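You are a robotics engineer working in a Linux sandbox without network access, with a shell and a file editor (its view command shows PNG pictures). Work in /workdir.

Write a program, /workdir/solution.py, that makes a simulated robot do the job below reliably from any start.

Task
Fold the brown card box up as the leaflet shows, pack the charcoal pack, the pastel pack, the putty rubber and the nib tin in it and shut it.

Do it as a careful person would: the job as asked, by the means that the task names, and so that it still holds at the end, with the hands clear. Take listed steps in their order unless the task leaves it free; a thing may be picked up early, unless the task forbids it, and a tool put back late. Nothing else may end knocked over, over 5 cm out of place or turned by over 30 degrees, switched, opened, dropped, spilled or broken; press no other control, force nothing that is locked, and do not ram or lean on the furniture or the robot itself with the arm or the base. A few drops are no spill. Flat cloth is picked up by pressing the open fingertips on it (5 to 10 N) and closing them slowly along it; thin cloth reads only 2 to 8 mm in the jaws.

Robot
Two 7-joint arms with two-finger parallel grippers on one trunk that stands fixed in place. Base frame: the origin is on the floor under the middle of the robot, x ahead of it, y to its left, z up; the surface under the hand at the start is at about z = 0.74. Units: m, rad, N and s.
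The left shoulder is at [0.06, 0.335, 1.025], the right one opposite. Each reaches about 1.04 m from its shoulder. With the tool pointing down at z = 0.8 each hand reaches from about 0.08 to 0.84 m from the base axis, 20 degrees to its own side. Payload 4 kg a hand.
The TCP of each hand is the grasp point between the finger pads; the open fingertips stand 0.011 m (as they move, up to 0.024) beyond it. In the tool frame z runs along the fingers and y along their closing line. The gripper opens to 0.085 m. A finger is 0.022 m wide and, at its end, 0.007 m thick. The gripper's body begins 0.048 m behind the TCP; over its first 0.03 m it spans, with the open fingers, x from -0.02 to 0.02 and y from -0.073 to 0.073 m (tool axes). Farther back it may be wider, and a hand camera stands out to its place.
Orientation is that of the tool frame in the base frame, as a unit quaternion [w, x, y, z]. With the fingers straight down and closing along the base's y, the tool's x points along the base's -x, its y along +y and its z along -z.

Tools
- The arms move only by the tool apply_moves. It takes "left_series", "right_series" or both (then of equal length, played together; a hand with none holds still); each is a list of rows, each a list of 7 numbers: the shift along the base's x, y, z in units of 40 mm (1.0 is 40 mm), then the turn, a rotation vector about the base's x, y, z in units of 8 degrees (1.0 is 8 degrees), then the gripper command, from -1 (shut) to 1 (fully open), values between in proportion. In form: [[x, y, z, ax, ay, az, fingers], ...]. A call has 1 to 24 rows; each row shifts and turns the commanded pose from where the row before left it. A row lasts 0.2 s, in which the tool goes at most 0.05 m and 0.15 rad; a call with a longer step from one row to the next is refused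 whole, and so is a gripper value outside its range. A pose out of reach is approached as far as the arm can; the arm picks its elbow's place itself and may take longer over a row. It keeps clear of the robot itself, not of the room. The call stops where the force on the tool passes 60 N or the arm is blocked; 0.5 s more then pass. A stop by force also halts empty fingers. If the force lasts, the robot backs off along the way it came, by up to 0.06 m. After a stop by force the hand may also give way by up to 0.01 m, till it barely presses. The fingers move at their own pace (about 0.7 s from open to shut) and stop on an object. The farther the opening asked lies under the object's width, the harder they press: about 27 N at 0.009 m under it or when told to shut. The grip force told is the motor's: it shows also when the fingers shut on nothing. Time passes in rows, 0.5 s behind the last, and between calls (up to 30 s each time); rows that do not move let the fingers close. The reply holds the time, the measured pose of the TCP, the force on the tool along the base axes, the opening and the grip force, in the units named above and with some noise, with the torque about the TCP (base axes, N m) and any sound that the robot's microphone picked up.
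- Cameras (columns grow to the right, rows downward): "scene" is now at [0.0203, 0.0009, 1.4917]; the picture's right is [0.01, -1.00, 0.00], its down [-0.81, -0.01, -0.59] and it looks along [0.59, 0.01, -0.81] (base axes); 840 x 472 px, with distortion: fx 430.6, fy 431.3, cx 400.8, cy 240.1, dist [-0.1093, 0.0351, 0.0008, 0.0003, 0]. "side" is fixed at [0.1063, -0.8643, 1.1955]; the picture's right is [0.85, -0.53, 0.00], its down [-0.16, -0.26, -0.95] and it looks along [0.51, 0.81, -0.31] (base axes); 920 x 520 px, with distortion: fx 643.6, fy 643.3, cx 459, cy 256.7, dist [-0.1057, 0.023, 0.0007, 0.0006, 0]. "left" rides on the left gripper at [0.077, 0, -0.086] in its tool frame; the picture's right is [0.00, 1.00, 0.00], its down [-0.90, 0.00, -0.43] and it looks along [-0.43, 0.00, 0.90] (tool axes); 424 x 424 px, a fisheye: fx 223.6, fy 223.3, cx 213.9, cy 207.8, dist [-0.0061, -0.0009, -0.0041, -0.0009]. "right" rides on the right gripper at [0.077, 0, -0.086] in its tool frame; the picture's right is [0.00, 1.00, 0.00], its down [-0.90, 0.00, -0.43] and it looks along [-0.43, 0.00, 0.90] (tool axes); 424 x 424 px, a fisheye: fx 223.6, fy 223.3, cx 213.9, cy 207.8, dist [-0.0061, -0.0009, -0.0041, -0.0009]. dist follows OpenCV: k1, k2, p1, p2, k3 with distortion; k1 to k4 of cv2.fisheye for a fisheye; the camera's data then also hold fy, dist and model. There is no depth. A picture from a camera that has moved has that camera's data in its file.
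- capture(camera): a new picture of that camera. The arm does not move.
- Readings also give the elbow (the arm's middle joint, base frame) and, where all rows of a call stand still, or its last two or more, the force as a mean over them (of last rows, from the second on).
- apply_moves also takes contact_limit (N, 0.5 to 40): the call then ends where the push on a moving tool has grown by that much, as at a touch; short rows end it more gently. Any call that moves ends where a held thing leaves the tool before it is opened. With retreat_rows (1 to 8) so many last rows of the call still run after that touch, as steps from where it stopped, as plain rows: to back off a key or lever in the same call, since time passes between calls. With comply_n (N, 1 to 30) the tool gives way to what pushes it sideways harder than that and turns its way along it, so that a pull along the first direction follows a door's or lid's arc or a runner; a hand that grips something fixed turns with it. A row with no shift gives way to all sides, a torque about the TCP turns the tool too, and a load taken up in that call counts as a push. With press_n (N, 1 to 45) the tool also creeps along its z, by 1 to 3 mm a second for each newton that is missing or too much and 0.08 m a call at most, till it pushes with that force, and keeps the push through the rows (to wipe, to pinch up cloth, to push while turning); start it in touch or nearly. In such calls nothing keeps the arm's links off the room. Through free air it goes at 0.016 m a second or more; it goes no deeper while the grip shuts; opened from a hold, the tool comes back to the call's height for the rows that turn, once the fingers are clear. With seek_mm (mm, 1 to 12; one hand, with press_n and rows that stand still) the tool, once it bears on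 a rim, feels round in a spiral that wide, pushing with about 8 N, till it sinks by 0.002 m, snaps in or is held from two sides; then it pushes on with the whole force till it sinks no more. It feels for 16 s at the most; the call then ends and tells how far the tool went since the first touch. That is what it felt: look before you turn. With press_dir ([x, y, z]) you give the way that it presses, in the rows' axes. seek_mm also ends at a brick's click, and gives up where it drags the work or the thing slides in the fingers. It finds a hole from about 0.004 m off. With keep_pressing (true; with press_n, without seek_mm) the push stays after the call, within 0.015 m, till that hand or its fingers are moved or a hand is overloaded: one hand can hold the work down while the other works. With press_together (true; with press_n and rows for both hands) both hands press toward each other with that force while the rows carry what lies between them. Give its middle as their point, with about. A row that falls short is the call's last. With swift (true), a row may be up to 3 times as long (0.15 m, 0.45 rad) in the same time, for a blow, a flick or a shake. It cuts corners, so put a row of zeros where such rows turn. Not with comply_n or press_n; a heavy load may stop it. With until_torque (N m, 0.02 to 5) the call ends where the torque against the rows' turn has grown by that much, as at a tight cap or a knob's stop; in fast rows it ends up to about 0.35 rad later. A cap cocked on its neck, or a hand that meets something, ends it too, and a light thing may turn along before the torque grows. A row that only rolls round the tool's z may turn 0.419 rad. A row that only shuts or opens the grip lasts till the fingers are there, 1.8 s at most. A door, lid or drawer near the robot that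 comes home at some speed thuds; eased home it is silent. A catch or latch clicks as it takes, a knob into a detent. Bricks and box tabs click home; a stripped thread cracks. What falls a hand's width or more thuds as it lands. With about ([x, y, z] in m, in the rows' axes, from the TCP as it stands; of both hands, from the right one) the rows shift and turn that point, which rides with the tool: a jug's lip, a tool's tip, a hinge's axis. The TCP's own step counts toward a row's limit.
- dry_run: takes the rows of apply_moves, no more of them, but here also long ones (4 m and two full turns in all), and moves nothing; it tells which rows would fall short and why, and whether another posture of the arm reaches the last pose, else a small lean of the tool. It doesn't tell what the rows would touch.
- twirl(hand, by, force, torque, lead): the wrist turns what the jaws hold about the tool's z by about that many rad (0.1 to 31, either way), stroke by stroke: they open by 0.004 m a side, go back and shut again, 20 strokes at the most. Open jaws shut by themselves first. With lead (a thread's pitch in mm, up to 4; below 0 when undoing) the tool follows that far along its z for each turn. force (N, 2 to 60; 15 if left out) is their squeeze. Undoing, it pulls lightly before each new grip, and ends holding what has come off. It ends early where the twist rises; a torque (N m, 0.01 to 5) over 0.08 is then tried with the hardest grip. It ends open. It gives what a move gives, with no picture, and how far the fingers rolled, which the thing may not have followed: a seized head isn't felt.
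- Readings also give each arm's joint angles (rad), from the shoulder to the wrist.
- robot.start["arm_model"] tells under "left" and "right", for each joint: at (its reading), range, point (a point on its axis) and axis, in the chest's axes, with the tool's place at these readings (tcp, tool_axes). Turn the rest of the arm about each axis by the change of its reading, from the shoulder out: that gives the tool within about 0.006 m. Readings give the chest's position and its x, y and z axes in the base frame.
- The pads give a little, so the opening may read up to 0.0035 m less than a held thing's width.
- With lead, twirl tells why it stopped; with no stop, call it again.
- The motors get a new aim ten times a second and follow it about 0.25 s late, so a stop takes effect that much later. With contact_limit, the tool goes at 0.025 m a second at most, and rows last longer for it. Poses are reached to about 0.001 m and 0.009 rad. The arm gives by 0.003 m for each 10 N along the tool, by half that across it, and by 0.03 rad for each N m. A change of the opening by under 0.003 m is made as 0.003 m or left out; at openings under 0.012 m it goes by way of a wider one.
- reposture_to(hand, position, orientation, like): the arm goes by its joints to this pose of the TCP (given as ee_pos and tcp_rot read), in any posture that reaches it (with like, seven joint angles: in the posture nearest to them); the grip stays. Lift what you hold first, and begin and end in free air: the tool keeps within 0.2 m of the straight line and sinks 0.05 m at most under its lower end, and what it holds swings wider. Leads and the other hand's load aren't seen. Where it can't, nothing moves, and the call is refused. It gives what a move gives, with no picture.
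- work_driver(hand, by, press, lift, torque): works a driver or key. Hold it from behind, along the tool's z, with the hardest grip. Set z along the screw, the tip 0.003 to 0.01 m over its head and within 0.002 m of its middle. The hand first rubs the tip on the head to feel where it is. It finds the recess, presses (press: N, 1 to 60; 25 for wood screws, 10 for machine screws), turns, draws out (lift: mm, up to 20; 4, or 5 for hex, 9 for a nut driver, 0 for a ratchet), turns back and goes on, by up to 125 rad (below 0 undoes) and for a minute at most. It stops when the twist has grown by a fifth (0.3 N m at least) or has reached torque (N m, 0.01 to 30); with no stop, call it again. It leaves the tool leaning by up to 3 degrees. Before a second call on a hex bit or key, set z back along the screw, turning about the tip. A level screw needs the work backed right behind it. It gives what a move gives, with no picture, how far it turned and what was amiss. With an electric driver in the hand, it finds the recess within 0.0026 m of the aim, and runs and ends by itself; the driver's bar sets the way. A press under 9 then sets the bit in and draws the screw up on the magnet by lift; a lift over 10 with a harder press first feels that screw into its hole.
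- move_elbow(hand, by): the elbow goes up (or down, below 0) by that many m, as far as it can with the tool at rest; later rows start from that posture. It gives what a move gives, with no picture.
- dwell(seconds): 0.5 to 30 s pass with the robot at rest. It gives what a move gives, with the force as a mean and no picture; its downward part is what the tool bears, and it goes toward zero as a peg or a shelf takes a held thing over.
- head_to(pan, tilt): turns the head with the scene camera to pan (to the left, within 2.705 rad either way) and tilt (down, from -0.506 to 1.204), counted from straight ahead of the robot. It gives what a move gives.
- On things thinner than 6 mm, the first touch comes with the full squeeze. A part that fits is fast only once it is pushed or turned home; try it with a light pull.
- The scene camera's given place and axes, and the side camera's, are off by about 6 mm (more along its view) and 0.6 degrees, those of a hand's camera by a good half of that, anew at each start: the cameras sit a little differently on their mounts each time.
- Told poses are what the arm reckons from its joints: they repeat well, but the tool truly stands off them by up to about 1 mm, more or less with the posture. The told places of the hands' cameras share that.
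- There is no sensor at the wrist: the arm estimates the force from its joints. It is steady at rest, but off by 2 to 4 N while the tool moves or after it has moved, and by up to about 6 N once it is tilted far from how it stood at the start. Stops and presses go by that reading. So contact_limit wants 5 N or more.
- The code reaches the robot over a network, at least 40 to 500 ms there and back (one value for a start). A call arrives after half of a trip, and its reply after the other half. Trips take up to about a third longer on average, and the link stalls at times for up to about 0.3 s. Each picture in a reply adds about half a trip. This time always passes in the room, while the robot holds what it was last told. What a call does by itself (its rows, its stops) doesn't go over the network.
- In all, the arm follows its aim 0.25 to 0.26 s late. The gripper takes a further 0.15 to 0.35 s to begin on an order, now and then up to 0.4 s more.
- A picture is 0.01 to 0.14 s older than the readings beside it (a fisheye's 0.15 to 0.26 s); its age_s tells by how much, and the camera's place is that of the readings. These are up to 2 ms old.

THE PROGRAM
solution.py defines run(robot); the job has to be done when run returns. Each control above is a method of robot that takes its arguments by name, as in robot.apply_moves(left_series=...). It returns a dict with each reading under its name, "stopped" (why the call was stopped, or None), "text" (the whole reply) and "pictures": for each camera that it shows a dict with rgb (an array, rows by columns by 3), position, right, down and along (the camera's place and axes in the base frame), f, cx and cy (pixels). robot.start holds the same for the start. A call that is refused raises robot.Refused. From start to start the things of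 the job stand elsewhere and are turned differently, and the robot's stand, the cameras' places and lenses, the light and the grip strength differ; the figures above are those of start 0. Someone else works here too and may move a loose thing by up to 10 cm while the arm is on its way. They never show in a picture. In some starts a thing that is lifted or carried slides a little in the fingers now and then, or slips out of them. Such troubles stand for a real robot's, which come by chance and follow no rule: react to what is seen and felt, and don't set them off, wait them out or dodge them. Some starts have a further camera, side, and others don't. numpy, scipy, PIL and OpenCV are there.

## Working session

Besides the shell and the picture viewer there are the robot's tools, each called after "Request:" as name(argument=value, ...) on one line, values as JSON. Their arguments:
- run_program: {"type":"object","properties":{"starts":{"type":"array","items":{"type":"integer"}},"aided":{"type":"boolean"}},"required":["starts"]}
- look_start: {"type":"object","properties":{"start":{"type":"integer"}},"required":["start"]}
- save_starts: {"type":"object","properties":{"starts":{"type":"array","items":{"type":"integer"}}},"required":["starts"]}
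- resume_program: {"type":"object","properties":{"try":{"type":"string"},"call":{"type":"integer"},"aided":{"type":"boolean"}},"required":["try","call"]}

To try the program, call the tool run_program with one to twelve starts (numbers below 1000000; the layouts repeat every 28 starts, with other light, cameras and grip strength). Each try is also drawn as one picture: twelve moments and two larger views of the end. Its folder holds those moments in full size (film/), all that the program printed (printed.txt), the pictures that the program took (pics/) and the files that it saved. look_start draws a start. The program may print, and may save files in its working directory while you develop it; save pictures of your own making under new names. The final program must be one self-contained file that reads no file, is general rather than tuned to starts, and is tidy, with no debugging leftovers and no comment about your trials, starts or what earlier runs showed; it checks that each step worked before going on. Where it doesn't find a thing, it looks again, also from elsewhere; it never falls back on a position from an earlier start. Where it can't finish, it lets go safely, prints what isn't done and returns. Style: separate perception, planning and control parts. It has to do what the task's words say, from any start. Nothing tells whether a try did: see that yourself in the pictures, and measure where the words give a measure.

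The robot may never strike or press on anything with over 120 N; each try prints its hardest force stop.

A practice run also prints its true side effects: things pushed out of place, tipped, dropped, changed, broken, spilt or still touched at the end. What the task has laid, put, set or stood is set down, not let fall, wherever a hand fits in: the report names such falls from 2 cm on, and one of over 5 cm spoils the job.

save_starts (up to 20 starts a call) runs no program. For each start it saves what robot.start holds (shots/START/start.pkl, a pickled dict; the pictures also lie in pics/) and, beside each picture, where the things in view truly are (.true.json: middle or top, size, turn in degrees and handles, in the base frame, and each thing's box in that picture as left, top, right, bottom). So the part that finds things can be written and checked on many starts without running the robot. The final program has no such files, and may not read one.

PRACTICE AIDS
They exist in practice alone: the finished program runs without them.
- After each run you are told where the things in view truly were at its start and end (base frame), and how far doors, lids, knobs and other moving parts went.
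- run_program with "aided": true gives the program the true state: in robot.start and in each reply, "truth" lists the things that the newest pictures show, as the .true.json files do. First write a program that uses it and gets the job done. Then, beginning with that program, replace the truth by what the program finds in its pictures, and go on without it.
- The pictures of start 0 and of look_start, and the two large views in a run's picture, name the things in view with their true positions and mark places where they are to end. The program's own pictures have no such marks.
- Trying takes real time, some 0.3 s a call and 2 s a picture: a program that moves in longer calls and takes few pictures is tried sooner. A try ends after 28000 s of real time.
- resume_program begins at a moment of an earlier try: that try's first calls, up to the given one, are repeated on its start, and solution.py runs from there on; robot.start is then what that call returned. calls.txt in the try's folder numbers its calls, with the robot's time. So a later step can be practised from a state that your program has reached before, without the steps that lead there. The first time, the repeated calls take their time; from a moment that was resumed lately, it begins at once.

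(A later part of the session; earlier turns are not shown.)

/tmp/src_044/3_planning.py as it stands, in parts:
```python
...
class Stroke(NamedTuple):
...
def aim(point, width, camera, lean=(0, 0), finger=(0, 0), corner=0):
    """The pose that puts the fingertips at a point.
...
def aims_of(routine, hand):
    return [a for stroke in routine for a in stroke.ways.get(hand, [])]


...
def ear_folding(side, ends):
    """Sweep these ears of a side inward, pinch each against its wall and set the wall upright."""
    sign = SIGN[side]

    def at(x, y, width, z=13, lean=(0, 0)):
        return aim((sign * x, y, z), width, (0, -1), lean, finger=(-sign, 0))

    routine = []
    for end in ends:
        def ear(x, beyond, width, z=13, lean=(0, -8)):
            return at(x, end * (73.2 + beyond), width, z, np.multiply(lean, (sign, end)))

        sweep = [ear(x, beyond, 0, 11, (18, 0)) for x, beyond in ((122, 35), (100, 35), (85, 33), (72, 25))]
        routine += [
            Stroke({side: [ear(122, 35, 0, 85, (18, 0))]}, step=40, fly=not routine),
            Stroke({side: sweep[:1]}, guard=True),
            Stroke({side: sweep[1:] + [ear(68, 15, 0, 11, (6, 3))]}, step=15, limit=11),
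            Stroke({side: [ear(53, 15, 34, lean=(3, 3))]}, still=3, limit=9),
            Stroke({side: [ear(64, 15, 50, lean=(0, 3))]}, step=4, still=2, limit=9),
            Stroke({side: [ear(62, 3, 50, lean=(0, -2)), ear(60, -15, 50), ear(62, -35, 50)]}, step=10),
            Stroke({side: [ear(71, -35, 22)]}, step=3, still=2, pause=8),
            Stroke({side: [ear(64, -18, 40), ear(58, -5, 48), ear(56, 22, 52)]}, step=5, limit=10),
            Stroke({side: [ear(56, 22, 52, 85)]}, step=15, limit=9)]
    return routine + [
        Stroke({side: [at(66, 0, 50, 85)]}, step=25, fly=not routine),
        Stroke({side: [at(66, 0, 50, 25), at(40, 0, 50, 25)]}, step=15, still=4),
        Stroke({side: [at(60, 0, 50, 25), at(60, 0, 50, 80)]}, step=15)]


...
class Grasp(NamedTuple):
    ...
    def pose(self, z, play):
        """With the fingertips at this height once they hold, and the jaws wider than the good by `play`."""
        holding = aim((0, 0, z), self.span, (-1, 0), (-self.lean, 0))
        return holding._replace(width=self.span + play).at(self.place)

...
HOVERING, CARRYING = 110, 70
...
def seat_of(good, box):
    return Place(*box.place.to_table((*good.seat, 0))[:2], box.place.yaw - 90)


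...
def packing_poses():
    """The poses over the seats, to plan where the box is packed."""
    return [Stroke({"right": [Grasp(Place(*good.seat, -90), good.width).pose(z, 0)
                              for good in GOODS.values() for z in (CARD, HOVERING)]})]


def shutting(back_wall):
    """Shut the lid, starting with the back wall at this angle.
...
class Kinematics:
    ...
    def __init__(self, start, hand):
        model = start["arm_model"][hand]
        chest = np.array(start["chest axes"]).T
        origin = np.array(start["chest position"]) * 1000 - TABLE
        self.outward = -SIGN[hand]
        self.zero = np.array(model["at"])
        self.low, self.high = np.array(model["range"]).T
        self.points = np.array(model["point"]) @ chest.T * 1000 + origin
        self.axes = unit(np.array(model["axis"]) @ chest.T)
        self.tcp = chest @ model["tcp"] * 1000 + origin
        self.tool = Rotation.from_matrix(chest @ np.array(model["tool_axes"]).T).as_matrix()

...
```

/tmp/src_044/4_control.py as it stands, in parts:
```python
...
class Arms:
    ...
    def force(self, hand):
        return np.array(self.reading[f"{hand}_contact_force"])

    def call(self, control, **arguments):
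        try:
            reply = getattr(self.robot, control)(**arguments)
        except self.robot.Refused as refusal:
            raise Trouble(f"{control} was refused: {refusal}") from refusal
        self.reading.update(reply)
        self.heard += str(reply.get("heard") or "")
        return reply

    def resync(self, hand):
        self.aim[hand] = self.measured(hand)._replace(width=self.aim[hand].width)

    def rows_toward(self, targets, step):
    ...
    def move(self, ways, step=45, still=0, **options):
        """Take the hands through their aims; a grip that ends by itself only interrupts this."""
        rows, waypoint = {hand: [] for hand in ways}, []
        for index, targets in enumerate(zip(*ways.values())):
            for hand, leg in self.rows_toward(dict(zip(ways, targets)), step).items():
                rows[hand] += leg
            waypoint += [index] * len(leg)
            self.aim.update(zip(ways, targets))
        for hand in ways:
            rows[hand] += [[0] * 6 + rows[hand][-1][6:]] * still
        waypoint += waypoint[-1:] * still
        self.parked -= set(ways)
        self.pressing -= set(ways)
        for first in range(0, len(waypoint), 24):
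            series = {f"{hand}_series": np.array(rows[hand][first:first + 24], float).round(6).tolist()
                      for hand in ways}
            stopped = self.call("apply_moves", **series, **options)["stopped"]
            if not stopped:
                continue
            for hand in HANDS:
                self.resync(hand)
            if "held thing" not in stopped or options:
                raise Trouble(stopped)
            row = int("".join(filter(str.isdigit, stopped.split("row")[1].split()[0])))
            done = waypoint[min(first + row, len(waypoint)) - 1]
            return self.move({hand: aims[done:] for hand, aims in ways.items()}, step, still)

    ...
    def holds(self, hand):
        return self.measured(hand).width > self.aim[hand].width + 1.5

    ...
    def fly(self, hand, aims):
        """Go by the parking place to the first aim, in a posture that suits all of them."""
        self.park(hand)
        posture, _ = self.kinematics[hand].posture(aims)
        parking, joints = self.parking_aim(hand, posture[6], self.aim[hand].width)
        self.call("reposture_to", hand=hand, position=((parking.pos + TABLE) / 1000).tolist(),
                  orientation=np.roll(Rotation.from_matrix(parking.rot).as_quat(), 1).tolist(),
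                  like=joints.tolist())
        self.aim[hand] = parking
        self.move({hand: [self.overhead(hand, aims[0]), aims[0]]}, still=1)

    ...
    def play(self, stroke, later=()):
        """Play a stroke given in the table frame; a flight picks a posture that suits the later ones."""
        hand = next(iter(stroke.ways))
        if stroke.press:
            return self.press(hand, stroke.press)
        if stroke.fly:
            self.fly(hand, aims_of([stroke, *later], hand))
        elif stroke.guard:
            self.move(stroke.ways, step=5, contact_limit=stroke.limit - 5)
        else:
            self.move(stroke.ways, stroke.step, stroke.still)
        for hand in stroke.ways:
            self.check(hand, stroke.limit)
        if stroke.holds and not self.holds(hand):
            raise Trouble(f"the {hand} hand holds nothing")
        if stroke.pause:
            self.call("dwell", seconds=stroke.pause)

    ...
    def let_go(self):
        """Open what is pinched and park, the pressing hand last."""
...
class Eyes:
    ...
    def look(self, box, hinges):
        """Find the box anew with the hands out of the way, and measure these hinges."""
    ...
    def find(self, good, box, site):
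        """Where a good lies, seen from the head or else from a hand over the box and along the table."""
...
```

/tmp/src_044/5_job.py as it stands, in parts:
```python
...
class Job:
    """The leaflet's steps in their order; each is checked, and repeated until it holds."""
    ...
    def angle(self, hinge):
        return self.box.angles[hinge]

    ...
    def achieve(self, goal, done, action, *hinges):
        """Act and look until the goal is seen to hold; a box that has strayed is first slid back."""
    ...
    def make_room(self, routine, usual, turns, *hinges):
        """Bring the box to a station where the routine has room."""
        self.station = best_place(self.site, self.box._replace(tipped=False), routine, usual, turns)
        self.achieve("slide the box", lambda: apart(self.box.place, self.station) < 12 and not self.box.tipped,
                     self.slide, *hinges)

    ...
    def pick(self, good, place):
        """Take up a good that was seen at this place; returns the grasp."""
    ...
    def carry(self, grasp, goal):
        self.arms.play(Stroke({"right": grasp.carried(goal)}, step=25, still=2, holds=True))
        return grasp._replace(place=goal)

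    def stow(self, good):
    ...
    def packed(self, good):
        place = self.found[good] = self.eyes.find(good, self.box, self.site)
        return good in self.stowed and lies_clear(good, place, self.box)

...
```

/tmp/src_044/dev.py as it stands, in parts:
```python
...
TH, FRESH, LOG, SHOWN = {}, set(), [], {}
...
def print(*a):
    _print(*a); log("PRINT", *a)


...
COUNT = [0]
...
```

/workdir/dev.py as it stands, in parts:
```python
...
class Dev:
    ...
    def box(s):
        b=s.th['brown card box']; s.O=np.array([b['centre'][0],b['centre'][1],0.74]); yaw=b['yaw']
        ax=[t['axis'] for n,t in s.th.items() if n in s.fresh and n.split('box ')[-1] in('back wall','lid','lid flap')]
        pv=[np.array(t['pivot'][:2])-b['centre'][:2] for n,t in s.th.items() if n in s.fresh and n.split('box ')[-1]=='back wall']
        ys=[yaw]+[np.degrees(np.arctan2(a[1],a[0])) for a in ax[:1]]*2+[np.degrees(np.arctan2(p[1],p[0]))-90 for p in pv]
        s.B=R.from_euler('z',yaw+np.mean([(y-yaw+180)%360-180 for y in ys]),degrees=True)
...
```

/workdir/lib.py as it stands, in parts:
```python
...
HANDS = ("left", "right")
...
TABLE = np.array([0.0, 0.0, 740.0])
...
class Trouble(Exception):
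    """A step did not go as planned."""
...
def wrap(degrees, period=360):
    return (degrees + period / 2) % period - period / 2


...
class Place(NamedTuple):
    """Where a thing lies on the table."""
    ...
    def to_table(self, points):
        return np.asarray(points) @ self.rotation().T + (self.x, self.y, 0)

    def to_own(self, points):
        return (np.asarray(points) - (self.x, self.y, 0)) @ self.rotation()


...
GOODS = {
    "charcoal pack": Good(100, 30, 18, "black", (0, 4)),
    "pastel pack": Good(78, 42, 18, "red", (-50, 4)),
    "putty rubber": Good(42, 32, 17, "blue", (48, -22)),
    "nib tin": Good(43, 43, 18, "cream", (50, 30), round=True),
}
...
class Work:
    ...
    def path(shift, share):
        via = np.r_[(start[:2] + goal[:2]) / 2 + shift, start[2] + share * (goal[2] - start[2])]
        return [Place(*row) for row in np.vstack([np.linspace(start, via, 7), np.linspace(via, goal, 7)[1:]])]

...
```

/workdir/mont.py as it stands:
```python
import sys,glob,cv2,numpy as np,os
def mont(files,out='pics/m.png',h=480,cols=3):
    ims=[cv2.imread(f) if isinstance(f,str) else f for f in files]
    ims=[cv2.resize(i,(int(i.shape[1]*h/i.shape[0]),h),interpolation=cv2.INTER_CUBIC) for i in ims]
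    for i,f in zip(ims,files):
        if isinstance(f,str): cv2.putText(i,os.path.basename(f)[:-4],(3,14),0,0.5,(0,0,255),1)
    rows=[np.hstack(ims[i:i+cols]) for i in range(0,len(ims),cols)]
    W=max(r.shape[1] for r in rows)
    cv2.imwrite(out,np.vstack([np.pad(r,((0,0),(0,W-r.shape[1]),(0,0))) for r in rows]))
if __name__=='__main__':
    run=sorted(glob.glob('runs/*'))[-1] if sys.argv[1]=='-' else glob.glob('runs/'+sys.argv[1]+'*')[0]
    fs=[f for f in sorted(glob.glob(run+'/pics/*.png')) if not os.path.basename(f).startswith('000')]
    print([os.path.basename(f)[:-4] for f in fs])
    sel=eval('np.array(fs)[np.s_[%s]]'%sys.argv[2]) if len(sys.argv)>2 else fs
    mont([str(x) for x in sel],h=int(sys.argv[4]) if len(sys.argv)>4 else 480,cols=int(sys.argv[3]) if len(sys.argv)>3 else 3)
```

```bash
cd /workdir && cat > /tmp/m2.py <<'EOF'
import sys,glob,cv2,os,numpy as np
sys.path.insert(0,'/workdir')
from mont import mont
rows=[]
for s,lo,hi in [(131,412,466),(135,410,464),(137,414,468),(114,444,484)]:
    fs=[f for f in sorted(glob.glob(f'/workdir/runs/045_start{s}/pics/*_scene.png')) if lo<=int(os.path.basename(f)[:3])<=hi]
    print(s,[os.path.basename(f)[:3] for f in fs])
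    ims=[]
    for f in fs[:7]:
        im=cv2.imread(f)[170:400,270:660].copy(); cv2.putText(im,f'{s}:'+os.path.basename(f)[:3],(3,14),0,0.5,(0,0,255),1); ims.append(im)
    while len(ims)<7: ims.append(ims[0]*0)
    rows.append(np.hstack(ims[:5]))
cv2.imwrite('/workdir/pics/m.png',np.vstack(rows))
EOF
python3 /tmp/m2.py
```

```text
131 ['413', '421', '426', '427', '436', '441', '451', '459', '464', '465']
135 ['417', '422', '423', '434', '439', '449', '457', '462', '463']
137 ['415', '423', '428', '429', '438', '443', '453', '461', '466', '467']
114 ['445', '446', '455', '460', '470', '478', '483', '484']
```

View /workdir/pics/m.png

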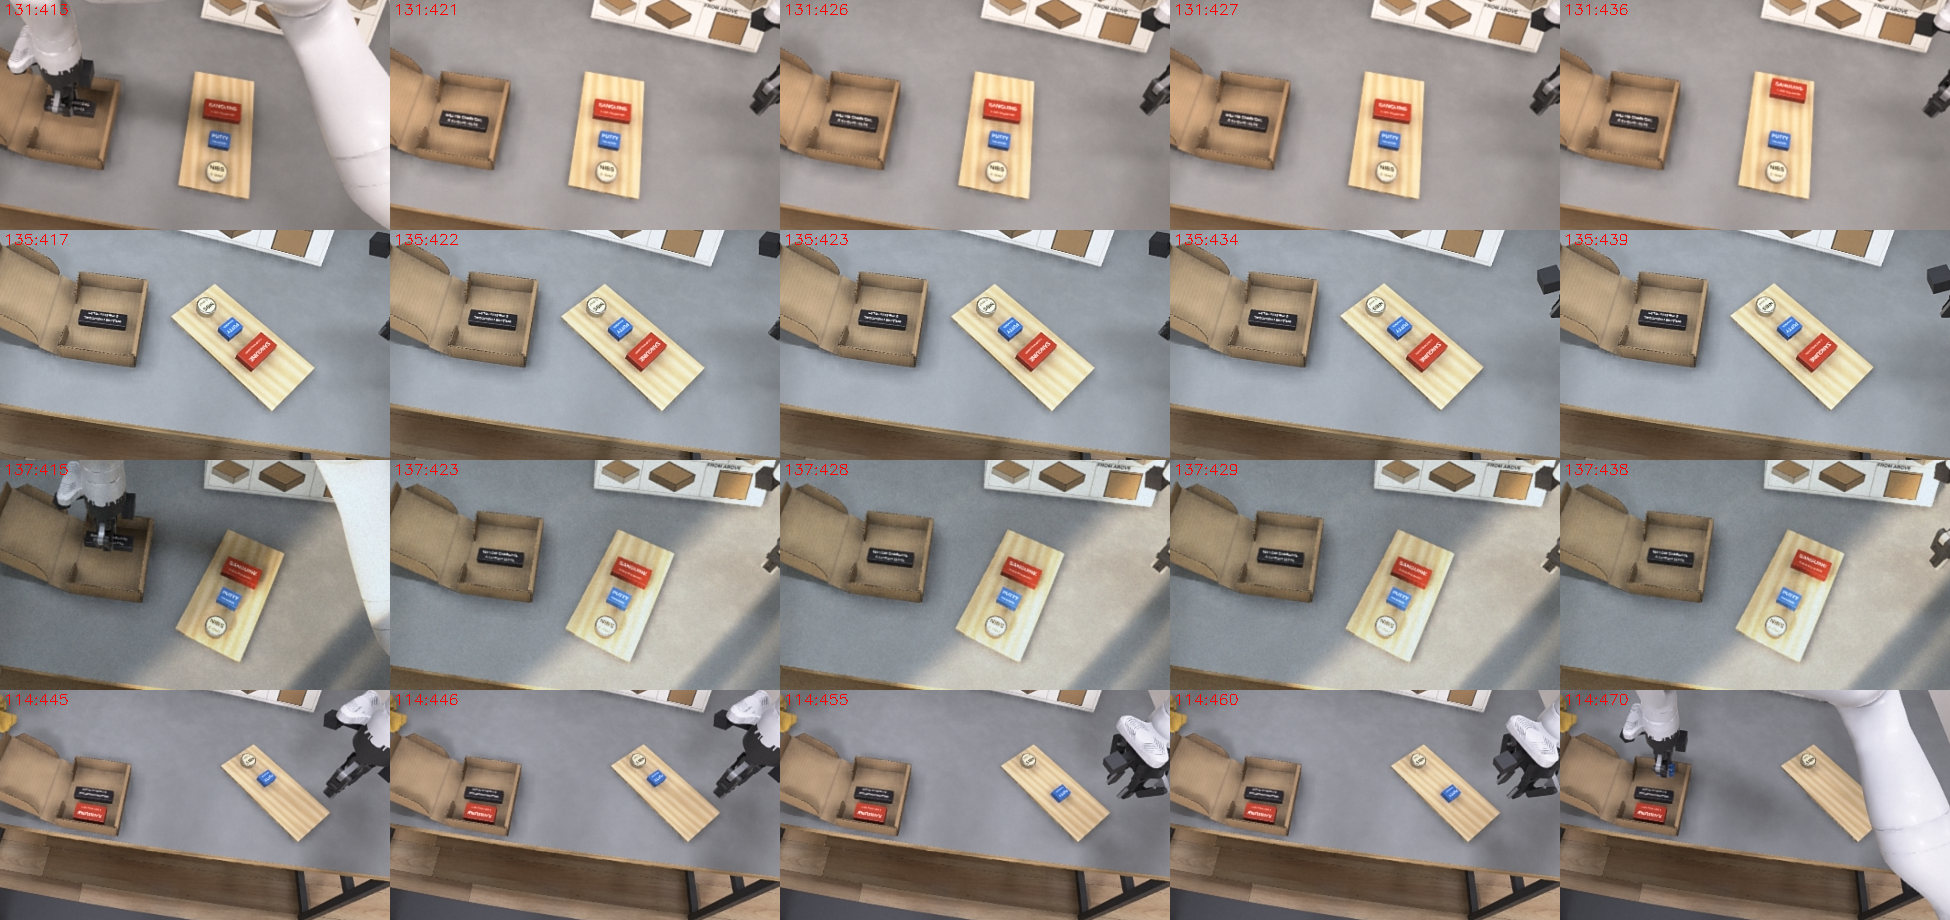

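```bash
cd /workdir
grep -n -B9 -A9 "PRINT Trying to fold the four" runs/044_start16/log.txt runs/044_start17/log.txt | cut -d- -f2- | cut -c1-210; grep -h " fly " runs/044_start*/log.txt | python3 -c "
import sys,re,numpy as np
J=np.array([[float(x) for x in re.findall(r'\[([^\]]*)\]',l)[-1].split()] for l in sys.stdin])
print(J.min(0),J.max(0))"
```

```text
75-   142  l [-35.4   0.7  11.5] w40 F[0.7 1.4 0.3]  
76-   143 press l [-35.7   0.8   8.9] w40 F[-1.4 -0.6 16.1]  
77-   ! 144 stopped (left hand): the held thing left the tool; the commanded pose is now the measured one 
78-   145 fly r [121.9 108.8  79.2] w0 F[-0.8 -0.5  3.8]  [ 0.1  1.1 -1.1  1.2  0.8  1.   0.3]
79-glance 147 [454.  208.2 -90. ]   err [ 0.9 -1.3 -0.1] {} 
80-   148  r [122.4 108.9   6. ] w0 F[-2.6  1.8  2.6]  
81-   149  r [68.9 89.7  6.9] w0 F[0.6 4.2 3.5] RS=92 RBE=78 
82-   150  r [70.5 88.6  7.6] w34 F[-2.2  1.2  1.2] RS=86 RBE=127 
83-   152  r [87.3 90.3  4. ] w50 F[-0.8  3.4  3.6] RS=71 RBE=92 
runs/044_start16/log.txt:84:PRINT Trying to fold the four ears in: the right hand is 5 mm off its aim and feels 9 N.
85-look 159 [453.4 208.1 -90.1]   err [ 1.2 -0.2 -0.4] {'LS': (87, 87), 'RS': (75, 76), 'LBE': (93, 94), 'RBE': (92, 93), 'LFE': (94, 94), 'RFE': (-10, -10)} 
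86-   161 fly l [-35.   0. 109.] w40 F[1.6 0.7 0.9] RS=75 [-0.9  0.9 -1.1  1.9  0.4  0.8  1.3]
87-glance 163 [453.4 208.2 -90.2]   err [ 2.3 -1.3 -0.4] {} 
88-   164  l [-35.9   0.5  11. ] w40 F[1.5 2.1 1.7]  
89-   165 press l [-36.1   1.2   8.7] w40 F[ 1.6  1.2 13.3]  
90-   167 fly r [ 121.6 -108.6   84.8] w0 F[-1.3 -0.5  2.6]  [ 0.2  0.9 -1.1  1.9  1.   0.7  1.4]
91-glance 169 [453.4 208.2 -90.2]   err [ 1.  -1.4  0. ] {} 
92-   170  r [ 122.6 -108.1   11.6] w0 F[-1.1  0.1  3.7]  
93-   171  r [ 67.9 -87.6  11.8] w0 F[-0.9 -1.   2.5] RS=91 RFE=88 
-
79-   147  r [70.5 87.1 12.7] w34 F[-0.2  0.1 -0.4] RS=88 
80-   148  r [89.4 87.3 13.8] w50 F[1.5 0.1 0.1] RS=84 
81-   149  r [87.2 37.1 13.8] w50 F[-0.4  0.3 -0.2] RS=82 RBE=144 
82-   151  r [83.3 37.7 12.6] w23 F[ 3.4  0.4 -1.7] RS=90 RBE=157 
83-   152  r [81.3 93.9 14.1] w52 F[ 1.8 -0.5 -0.2] RS=82 RBE=93 
84-   153  r [82.  93.9 86.4] w52 F[ 0.6 -0.3 -0.7]  
85-   154  r [ 121.3 -109.5   86. ] w0 F[ 1.7 -1.  -0.3]  
86-   ! 155 stopped in row 13 (right hand): the force on the tool changed by as much as was asked; the commanded pose now lies on the row's line, as far along as the tool got 
87-   155  r [ 120.8 -109.7   36.1] w0 F[ 0.4 -1.   0.7] RS=78 RFE=-9 
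runs/044_start17/log.txt:88:PRINT Trying to fold the four ears in: stopped in row 13 (right hand): the force on the tool changed by as much as was asked; the commanded pose now lies on the row's line, as far al
89-look 162 [454.4 208.6 -89.7]   err [ 1.4 -0.9 -0.1] {'LS': (86, 85), 'RS': (78, 82), 'LBE': (94, 97), 'RBE': (93, 94), 'LFE': (94, 92), 'RFE': (-9, -7)} 
90-   164 fly l [-34.9  -1.1 108.8] w40 F[-1.5  0.6  0.9]  [-0.9  0.9 -1.1  1.9  0.4  0.7  1.3]
91-glance 166 [454.4 208.6 -89.7]   err [ 1.8 -1.6 -0.1] {} 
92-   167  l [-35.8  -1.6  11. ] w40 F[-1.3  1.   2.6]  
93-   168 press l [-36.1  -0.4   8.8] w40 F[-2.2 -1.3 14.9]  
94-   170 fly r [ 121.8 -108.8   85.7] w0 F[ 1.1  0.1 -1.1]  [ 0.1  0.9 -1.1  1.9  1.   0.7  1.4]
95-glance 172 [454.4 208.4 -89.7]   err [ 0.3  0.7 -0.1] {} 
96-   173  r [ 123.2 -108.2   11.4] w0 F[ 1.1 -0.8 -0.3]  
97-   174  r [ 68.7 -89.   12.2] w0 F[ 1.  -0.8  0.7] RS=91 RFE=89 
[-1.3  0.6 -1.8  0.7  0.   0.2 -2.8] [ 0.8  1.3 -0.5  2.3  1.4  1.8  3. ]
```

```bash
cd /workdir && python3 - <<'EOF'
import re
def sub(path, old, new):
    s=open(path).read(); assert s.count(old)==1,(path,old,s.count(old)); open(path,'w').write(s.replace(old,new))
P='src/3_planning.py'; C='src/4_control.py'; J='src/5_job.py'
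sub(P,'''        self.low, self.high = np.array(model["range"]).T
''','''        self.low, self.high = np.array(model["range"]).T
        self.low[5] = -0.4  # The wrist stays bent the way it is when parked.
''')
sub(P,"for x, beyond in ((122, 35), (100, 35)","for x, beyond in ((126, 35), (100, 35)")
sub(P,"[ear(122, 35, 0, 85, (18, 0))]","[ear(126, 35, 0, 85, (18, 0))]")
sub(C,'''        self.heard += str(reply.get("heard") or "")
        return reply
''','''        self.heard += str(reply.get("heard") or "")
        if reply.get("stopped"):
            for hand in HANDS:
                self.resync(hand)
        return reply
''')
sub(C,'''            for hand in HANDS:
                self.resync(hand)
            if "held thing" not in stopped''','''            if "held thing" not in stopped''')
sub(C,'''        self.call("reposture_to", hand=hand, position=((parking.pos + TABLE) / 1000).tolist(),
                  orientation=np.roll(Rotation.from_matrix(parking.rot).as_quat(), 1).tolist(),
                  like=joints.tolist())
        self.aim[hand] = parking
''','''        goal = dict(hand=hand, position=((parking.pos + TABLE) / 1000).tolist(), like=joints.tolist(),
                    orientation=np.roll(Rotation.from_matrix(parking.rot).as_quat(), 1).tolist())
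        if all(self.call("reposture_to", **goal)["stopped"] for _ in range(3)):
            raise Trouble(f"the {hand} arm could not change its posture")
        self.aim[hand] = parking
''')
sub(C,'''        hand = next(iter(stroke.ways))
        if stroke.press:''','''        hand = next(iter(stroke.ways))
        held = self.holds(hand)
        if stroke.press:''')
sub(C,'''            self.fly(hand, aims_of([stroke, *later], hand))
''','''            self.fly(hand, aims_of([stroke, *later], hand))
            if any(self.force(holder)[2] < 6 for holder in self.pressing):
                raise Trouble("the box is no longer held down")
''')
sub(C,'''            raise Trouble(f"the {hand} hand holds nothing")''','''            raise Trouble(f"it slipped out of the {hand} hand" if held else f"the {hand} hand closed on nothing")''')
EOF
cat > /tmp/drop.py <<'EOF'
# ---- drop test --------------------------------------------------------------
_stow = Job.stow
RNG = np.random.default_rng()


def drop_test(self):
    routine = packing_poses() + shutting(self.angle("back wall"))
    self.make_room(routine, Place(410, 180, 0), (0, -10, 10), "back wall")
    for name, good in GOODS.items():
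        for trial in range(DROPS):
            place = self.eyes.find(good, self.box, self.site)
            try:
                grasp = self.pick(good, place)
                seat = seat_of(good, self.box)
                y = -73 + RNG.uniform(-1, 1) * (good.length / 2 + 5)
                at = Place(*self.box.place.to_table((good.seat[0] + RNG.uniform(-15, 15), y, 0))[:2], seat.yaw + RNG.uniform(-15, 15))
                grasp = self.carry(grasp, at)
                self.arms.move({"right": [grasp.pose(CARRYING, 20)]}, still=4)
            except Trouble as trouble:
                print("test pick", trouble)
            self.stowed.discard(good)
            self.arms.let_go()
            self.look()
            t = TH[name]
            print("DROPPED", name, round(y), COUNT[0], self.box.place.to_own(np.array(t["centre"]) * 1000 - TABLE), t["foot_top_z"], round(wrap(t["yaw"] - self.box.place.yaw, 180)))
            try:
                self.achieve(f"pack the {name}", lambda: self.packed(good), lambda: self.stow(good))
            except Trouble as trouble:
                print("FAILED", trouble)
                break
            t = TH[name]
            print("   packed", self.box.place.to_own(np.array(t["centre"]) * 1000 - TABLE), t["foot_top_z"])


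drop_test.__name__ = "pack"
Job.pack = drop_test
DROPS = 3
EOF
grep -n "^#" runs/044_start4/log.txt runs/044_start10/log.txt; python3 build.py dev real from=044_start4:pack last=pack /tmp/drop.py
```

```text
runs/044_start4/log.txt:3:# raise_sides 29
runs/044_start4/log.txt:42:# fold_ears 95
runs/044_start4/log.txt:98:# lock_front 173
runs/044_start4/log.txt:139:# fold_back_wall 228
runs/044_start4/log.txt:164:# fold_lid_flaps 268
runs/044_start4/log.txt:207:# pack 343
runs/044_start4/log.txt:344:# shut 461
runs/044_start10/log.txt:3:# raise_sides 29
runs/044_start10/log.txt:42:# fold_ears 95
runs/044_start10/log.txt:99:# lock_front 174
runs/044_start10/log.txt:139:# fold_back_wall 228
runs/044_start10/log.txt:164:# fold_lid_flaps 267
runs/044_start10/log.txt:207:# pack 342
runs/044_start10/log.txt:344:# shut 460
call 343
```

Request:
resume_program(try="044_start4", call=343, aided=true)

```text
start 4: the program crashed; ended at 1545 s after 293 calls; force stops 0; side effects: cb putty was dropped, not set down; putty rubber was let fall 19 cm into its place; picture: runs/048_start4/film.png
truly, at the start (base frame, m): brown card box middle [0.503, 0.227, 0.741], turned -105.0 degrees; charcoal pack middle [0.567, -0.249, 0.757], turned 168.0 degrees; brown card box inside top [0.505, 0.226, 0.743], turned -105.0 degrees; pastel pack middle [0.586, -0.182, 0.757], turned 166.0 degrees; putty rubber middle [0.605, -0.114, 0.756], turned 163.0 degrees; nib tin middle [0.624, -0.047, 0.757], turned 164.0 degrees; brown card box left side middle [0.534, 0.338, 0.741], turned to 0.0 degrees (shut 90.0, open 0.0); brown card box back wall middle [0.6, 0.2, 0.741], turned to -0.0 degrees (shut 90.0, open 0.0); brown card box front wall middle [0.407, 0.254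, 0.741], turned to -0.0 degrees (shut 90.0, open 0.0); brown card box left back ear middle [0.63, 0.311, 0.741], turned to 0.0 degrees (shut 90.0, open 0.0); brown card box left front ear middle [0.435, 0.365, 0.741], turned to -0.0 degrees (shut 90.0, open 0.0); brown card box wall top middle [0.381, 0.261, 0.741], turned to -0.0 degrees (shut 90.0, open 0.0); brown card box right side middle [0.473, 0.116, 0.741], turned to 0.0 degrees (shut 90.0, open 0.0); brown card box inner wall middle [0.355, 0.268, 0.741], turned to 0.0 degrees (shut 90.0, open 0.0); brown card box right back ear middle [0.569, 0.09, 0.741], turned to 0.0 degrees (shut 90.0, open 0.0); brown card box right front ear middle [0.374, 0.143, 0.741], turned to -0.0 degrees (shut 90.0, open 0.0)
truly, at the end (base frame, m): brown card box middle [0.425, -0.279, 0.746], turned 2.0 degrees; charcoal pack middle [0.379, 0.045, 0.749], turned 95.0 degrees; brown card box inside top [0.425, -0.278, 0.748], turned 2.0 degrees; pastel pack middle [0.329, 0.05, 0.761], turned 68.0 degrees; putty rubber middle [0.481, -0.322, 0.766], turned -21.0 degrees; nib tin middle [0.624, -0.047, 0.757], turned 164.0 degrees; brown card box wall top middle [0.425, -0.353, 0.794], turned to 80.3 degrees (shut 90.0, open 0.0); brown card box inner wall middle [0.426, -0.349, 0.771], turned to 98.7 degrees (shut 90.0, open 0.0); brown card box front wall middle [0.426, -0.356, 0.77], turned to 89.5 degrees (shut 90.0, open 0.0); brown card box left front ear middle [0.363, -0.355, 0.767], turned to 89.6 degrees (shut 90.0, open 0.0); brown card box right front ear middle [0.488, -0.351, 0.773], turned to 89.6 degrees (shut 90.0, open 0.0); brown card box left side middle [0.332, -0.282, 0.765], turned to 89.1 degrees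 (shut 90.0, open 0.0); brown card box right side middle [0.515, -0.277, 0.774], turned to 89.0 degrees (shut 90.0, open 0.0); brown card box left back ear middle [0.356, -0.209, 0.767], turned to 91.8 degrees (shut 90.0, open 0.0); brown card box right back ear middle [0.486, -0.205, 0.773], turned to 92.0 degrees (shut 90.0, open 0.0); brown card box back wall middle [0.421, -0.181, 0.754], turned to 19.6 degrees (shut 90.0, open 0.0)
truly, parts that move: brown card box left side turns from 90 (shut) to 0 (open) degrees: 0 at the start, 0 to 144.8 on the way, 89.1 at the end; brown card box back wall turns from 90 (shut) to 0 (open) degrees: -0 at the start, -0.9 to 90.6 on the way, 19.6 at the end; brown card box front wall turns from 90 (shut) to 0 (open) degrees: -0 at the start, -0 to 90.7 on the way, 89.5 at the end; brown card box left back ear turns from 90 (shut) to 0 (open) degrees: 0 at the start, -24.3 to 157.3 on the way, 91.8 at the end; brown card box left front ear turns from 90 (shut) to 0 (open) degrees: -0 at the start, -24.3 to 158.7 on the way, 89.6 at the end; brown card box wall top turns from 90 (shut) to 0 (open) degrees: -0 at the start, -0 to 90.4 on the way, 80.3 at the end; brown card box right side turns from 90 (shut) to 0 (open) degrees: 0 at the start, 0 to 145.5 on the way, 89 at the end; brown card box inner wall turns from 90 (shut) to 0 (open) degrees: 0 at the start, 0 to 126.4 on the way, 98.7 at the end
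ying to pack the pastel pack: it is no longer where it was seen.
Trying to pack the pastel pack: it is no longer where it was seen.
Trying to pack the pastel pack: it is no longer where it was seen.
Trying to pack the pastel pack: it is no longer where it was seen.
Trying to pack the pastel pack: it is no longer where it was seen.
Trying to pack the pastel pack: it is no longer where it was seen.
FAILED could not pack the pastel pack
DROPPED putty rubber -74 198 [ 95.9 -96.4  16. ] [0.74, 0.772] 12
   packed [ 48.3 -17.   11. ] [0.743, 0.76]
DROPPED putty rubber -66 240 [ 46.7 -56.3  24. ] [0.743, 0.785] 87
Trying to pack the putty rubber: the right hand closed on nothing.
Trying to pack the putty rubber: the left hand is 154 mm off its aim and feels 9 N.
Traceback (most recent call last):
  File "solution.py", line 1908, in run
    step()
    ~~~~^^
  File "solution.py", line 1955, in drop_test
    self.achieve(f"pack the {name}", lambda: self.packed(good), lambda: self.stow(good))
    ~~~~~~~~~~~~^^^^^^^^^^^^^^^^^^^^^^^^^^^^^^^^^^^^^^^^^^^^^^^^^^^^^^^^^^^^^^^^^^^^^^^^
  File "solution.py", line 1882, in achieve
    return _achieve(self, goal, *a)
  File "solution.py", line 1536, in achieve
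    self.look(*hinges)
    ~~~~~~~~~^^^^^^^^^
  File "solution.py", line 1513, in look
    self.box, self.site = self.eyes.look(self.box, hinges)
                          ~~~~~~~~~~~~~~^^^^^^^^^^^^^^^^^^
  File "solution.py", line 1825, in look
    got, site = super().look(box, hinges)
                ~~~~~~~~~~~~^^^^^^^^^^^^^
  File "solution.py", line 1460, in look
    box = fit_box(pictures, box, hinges)
  File "solution.py", line 543, in fit_box
    fits += [refined(search_box(pictures[0], guess), span) for guess, span in guesses]
                     ~~~~~~~~~~^^^^^^^^^^^^^^^^^^^^
  File "solution.py", line 349, in search_box
    scores = cv2.filter2D(evidence, -1, template[rows, columns].astype(np.float32),
cv2.error: OpenCV(4.12.0) /io/opencv/modules/imgproc/src/filterengine.hpp:367: error: (-215:Assertion failed) anchor.inside(Rect(0, 0, ksize.width, ksize.height)) in function 'normalizeAnchor'
```

```bash
cd /workdir && grep -v "held\|^glance\|^   ! .*force on the tool changed" runs/048_start4/log.txt | cut -c1-170 | awk 'NR>3' | grep -v "^   [0-9]* .* w[0-9]* F" | head -120; tail -22 runs/048_start4/log.txt | cut -c1-200
```

```text
look 25 [403.4 170.5  -0.9]   err [-0.6  1.4 -0.7] {'BW': (38, 38)} LF=62 RLW=93
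find 26 1 charcoal pack [ 562.5 -250.   170. ] (array([-4.5, -1. ]), 2, [0.748, 0.766])
below charcoal pack [ 568.8 -250.   165. ] (array([ 1.8, -1. ]), -3, [0.748, 0.766])
below pastel pack [ 586.2 -182.5  165. ] (array([ 0.2, -0.5]), -1, [0.748, 0.766])
below putty rubber [ 607.5 -116.2  165. ] (array([ 2.5, -2.2]), 2, [0.748, 0.765])
   feel 31 8.9 [-1.5 -2.7  3.6]
   MOVED 36 apply_moves charcoal pack [  6.  -9. -35.] -1
look 42 [403.4 170.7  -0.9]   err [-1.3  2.5 -1. ] {} 
PRINT DROPPED charcoal pack -103 42 [  -8.4 -111.5   37. ] [0.74, 0.814] -89
== pack the charcoal pack 42 1018
find 43 1 charcoal pack [400.  65.  70.] (array([10.,  3.]), -19, [0.74, 0.814])
PRINT Trying to pack the charcoal pack: it is no longer where it was seen.
look 52 [403.4 170.7  -0.9]   err [-0.7  2.  -0.8] {} 
find 53 1 charcoal pack [400.  65.  70.] (array([10.,  3.]), -19, [0.74, 0.814])
PRINT Trying to pack the charcoal pack: it is no longer where it was seen.
look 62 [403.4 170.7  -0.9]   err [-0.9  2.2 -0.8] {} 
find 63 1 charcoal pack [400.  65.  70.] (array([10.,  3.]), -19, [0.74, 0.814])
PRINT Trying to pack the charcoal pack: it is no longer where it was seen.
look 72 [403.4 170.7  -0.9]   err [-1.   2.2 -0.8] {} 
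find 73 1 charcoal pack [400.  65.  70.] (array([10.,  3.]), -19, [0.74, 0.814])
PRINT Trying to pack the charcoal pack: it is no longer where it was seen.
look 82 [403.4 170.7  -0.9]   err [-1.1  1.7 -0.9] {} 
find 83 1 charcoal pack [400.  65.  70.] (array([10.,  3.]), -19, [0.74, 0.814])
PRINT Trying to pack the charcoal pack: it is no longer where it was seen.
look 92 [403.4 170.7  -0.9]   err [-0.9  1.9 -0.8] {} 
find 93 1 charcoal pack [400.  65.  70.] (array([10.,  3.]), -19, [0.74, 0.814])
PRINT Trying to pack the charcoal pack: it is no longer where it was seen.
look 102 [403.4 170.7  -0.9]   err [-0.9  1.9 -0.8] {} 
find 103 1 charcoal pack [400.  65.  70.] (array([10.,  3.]), -19, [0.74, 0.814])
PRINT FAILED could not pack the charcoal pack
find 104 1 pastel pack [ 582.5 -185.   170. ] (array([-3.5, -3. ]), 4, [0.748, 0.766])
below pastel pack [ 588.8 -182.5  165. ] (array([ 2.8, -0.5]), -1, [0.748, 0.766])
below putty rubber [ 606.2 -115.   160. ] (array([ 1.2, -1. ]), -3, [0.748, 0.765])
below nib tin [626.2 -47.5   0. ] (array([ 2.2, -0.5]), 16, [0.748, 0.766])
   feel 109 8.8 [ 0.5 -1.8  2.9]
   MOVED 114 apply_moves pastel pack [-15.   5. -53.] -8
look 120 [401.2 188.5  -4.8]   err [-1.2  1.3 -1. ] {} 
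PRINT DROPPED pastel pack -109 120 [ -59.8 -123.5   21. ] [0.74, 0.782] 79
== pack the pastel pack 120 1166
find 121 1 pastel pack [325.   72.5  80. ] (array([-3. , -0.5]), 7, [0.74, 0.782])
PRINT Trying to pack the pastel pack: it is no longer where it was seen.
look 130 [401.2 188.5  -4.8]   err [-1.1  2.2 -1.1] {} 
find 131 1 pastel pack [325.   72.5  80. ] (array([-3. , -0.5]), 7, [0.74, 0.782])
PRINT Trying to pack the pastel pack: it is no longer where it was seen.
look 140 [401.2 188.5  -4.8]   err [-1.   1.9 -1. ] {} 
find 141 1 pastel pack [325.   72.5  80. ] (array([-3. , -0.5]), 7, [0.74, 0.782])
PRINT Trying to pack the pastel pack: it is no longer where it was seen.
look 150 [401.2 188.5  -4.8]   err [-1.2  1.9 -1.1] {} 
find 151 1 pastel pack [325.   72.5  80. ] (array([-3. , -0.5]), 7, [0.74, 0.782])
PRINT Trying to pack the pastel pack: it is no longer where it was seen.
look 160 [401.2 188.5  -4.8]   err [-1.   2.1 -1.1] {} 
find 161 1 pastel pack [325.   72.5  80. ] (array([-3. , -0.5]), 7, [0.74, 0.782])
PRINT Trying to pack the pastel pack: it is no longer where it was seen.
look 170 [401.2 188.5  -4.8]   err [-1.2  1.8 -1. ] {} 
find 171 1 pastel pack [325.   72.5  80. ] (array([-3. , -0.5]), 7, [0.74, 0.782])
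PRINT Trying to pack the pastel pack: it is no longer where it was seen.
look 180 [401.2 188.5  -4.8]   err [-1.2  1.9 -1.1] {} 
find 181 1 pastel pack [325.   72.5  80. ] (array([-3. , -0.5]), 7, [0.74, 0.782])
PRINT FAILED could not pack the pastel pack
find 182 1 putty rubber [ 602.5 -117.5  160. ] (array([-2.5, -3.5]), -3, [0.748, 0.765])
below putty rubber [ 606.2 -115.   165. ] (array([ 1.2, -1. ]), 2, [0.748, 0.765])
below nib tin [625.  -47.5   0. ] (array([ 1. , -0.5]), 16, [0.748, 0.766])
   feel 187 8.9 [ 2.7 -0.9  1.8]
   MOVED 192 apply_moves putty rubber [ 42. -27. -57.] -78
look 198 [401.2 188.7  -4.8]   err [-1.   1.8 -0.9] {} 
PRINT DROPPED putty rubber -74 198 [ 95.9 -96.4  16. ] [0.74, 0.772] 12
== pack the putty rubber 198 1309
find 199 1 putty rubber [485.   82.5   0. ] (array([-1. , -2.5]), -6, [0.74, 0.772])
below putty rubber [485.   86.2   5. ] (array([-1. ,  1.2]), -1, [0.74, 0.772])
   feel 205 0.8 [ 1.1 -1.2  4.1]
   feel 214 9.3 [ 1.2 -0.8  2.8]
look 222 [401.6 189.3  -4.3]   err [-1.   2.1 -1.1] {} 
find 223 1 putty rubber [442.5 167.5 170. ] (array([-4.5, -2.5]), -6, [0.743, 0.76])
PRINT    packed [ 48.3 -17.   11. ] [0.743, 0.76]
find 224 1 putty rubber [442.5 167.5 170. ] (array([-4.5, -2.5]), -6, [0.743, 0.76])
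below putty rubber [446.2 170.  175. ] (array([-0.8,  0. ]), -1, [0.743, 0.76])
   feel 229 5.2 [ 1.3 -0.4  3.7]
   MOVED 234 apply_moves putty rubber [ -1.  12. -43.] -170
look 240 [401.7 188.7  -4.6]   err [-0.8  1.8 -0.8] {} 
PRINT DROPPED putty rubber -66 240 [ 46.7 -56.3  24. ] [0.743, 0.785] 87
== pack the putty rubber 240 1397
find 245 2 putty rubber [444.9 125.    6. ] (array([ 2.9, -5. ]), -76, [0.743, 0.785])
below putty rubber [456.2 127.5  10. ] (array([14.2, -2.5]), -72, [0.743, 0.785])
   feel 250 3.6 [ 1.3 -1.9  3.7]
   MOVED 252 apply_moves brown card box [-15.  -6.   0.] 13
   MOVED 252 apply_moves charcoal pack [  2. -15.  -1.] 3
   MOVED 252 apply_moves pastel pack [  0. -17.   0.] -3
PRINT Trying to pack the putty rubber: the right hand closed on nothing.
   MOVED 253 apply_moves brown card box [   9. -447.  184.] -47
   MOVED 253 apply_moves charcoal pack [  0. -16. -25.] 7
   MOVED 253 apply_moves putty rubber [ -61. -458.  212.] 36
   MOVED 260 reposture_to brown card box [-51. -13.   2.] 39
   MOVED 261 apply_moves brown card box [  80.   -2. -180.] 2
   MOVED 261 apply_moves putty rubber [ 105.   13. -211.] 163
   ! 261  thud, thud
look 263 [400.9 190.5  -5.5] tipped WRONGTIP err [  58.7 -524.8  -35.1] {} WT=80 IW=99 BW=20
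find 284 6 putty rubber [ 482.  -325.5  162. ] (array([ 1. , -3.5]), 3, [0.749, 0.783])
PRINT Trying to pack the putty rubber: the left hand is 154 mm off its aim and feels 9 N.
   MOVED 252 apply_moves charcoal pack [  2. -15.  -1.] 3
   MOVED 252 apply_moves pastel pack [  0. -17.   0.] -3
      held 252 1430.2 putt [11.9  5.   7.3] [0.743, 0.785] 2
   252  r [ 60.5 -57.9   8.1] w27 F[1.7 2.1 3.5] IW=96 
PRINT Trying to pack the putty rubber: the right hand closed on nothing.
   MOVED 253 apply_moves brown card box [   9. -447.  184.] -47
   MOVED 253 apply_moves charcoal pack [  0. -16. -25.] 7
   MOVED 253 apply_moves putty rubber [ -61. -458.  212.] 36
      held 253 1434.0 putt [14.   4.7 13.3] [0.951, 1.002] 3
      held 254 1434.0 putt [14.   4.7 13.3] [0.951, 1.002] 3
      held 256 1437.2 putt [14.2  5.3 12.5] [0.951, 1.001] 2
      held 257 1437.2 putt [14.2  5.3 12.5] [0.951, 1.001] 2
      held 258 1439.4 putt [14.   4.9 12.5] [0.951, 1.001] 3
      held 259 1439.4 putt [14.   4.9 12.5] [0.951, 1.001] 3
   MOVED 260 reposture_to brown card box [-51. -13.   2.] 39
   MOVED 261 apply_moves brown card box [  80.   -2. -180.] 2
   MOVED 261 apply_moves putty rubber [ 105.   13. -211.] 163
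   ! 261  thud, thud
look 263 [400.9 190.5  -5.5] tipped WRONGTIP err [  58.7 -524.8  -35.1] {} WT=80 IW=99 BW=20
find 284 6 putty rubber [ 482.  -325.5  162. ] (array([ 1. , -3.5]), 3, [0.749, 0.783])
   287 fly l [-198.7  154.6  154.4] w44 F[-1.5  0.3  0.4] LID=-2 LF=50 [ 0.4  0.9 -1.1  1.3  0.8  1.3 -0.9]
PRINT Trying to pack the putty rubber: the left hand is 154 mm off its aim and feels 9 N.
```

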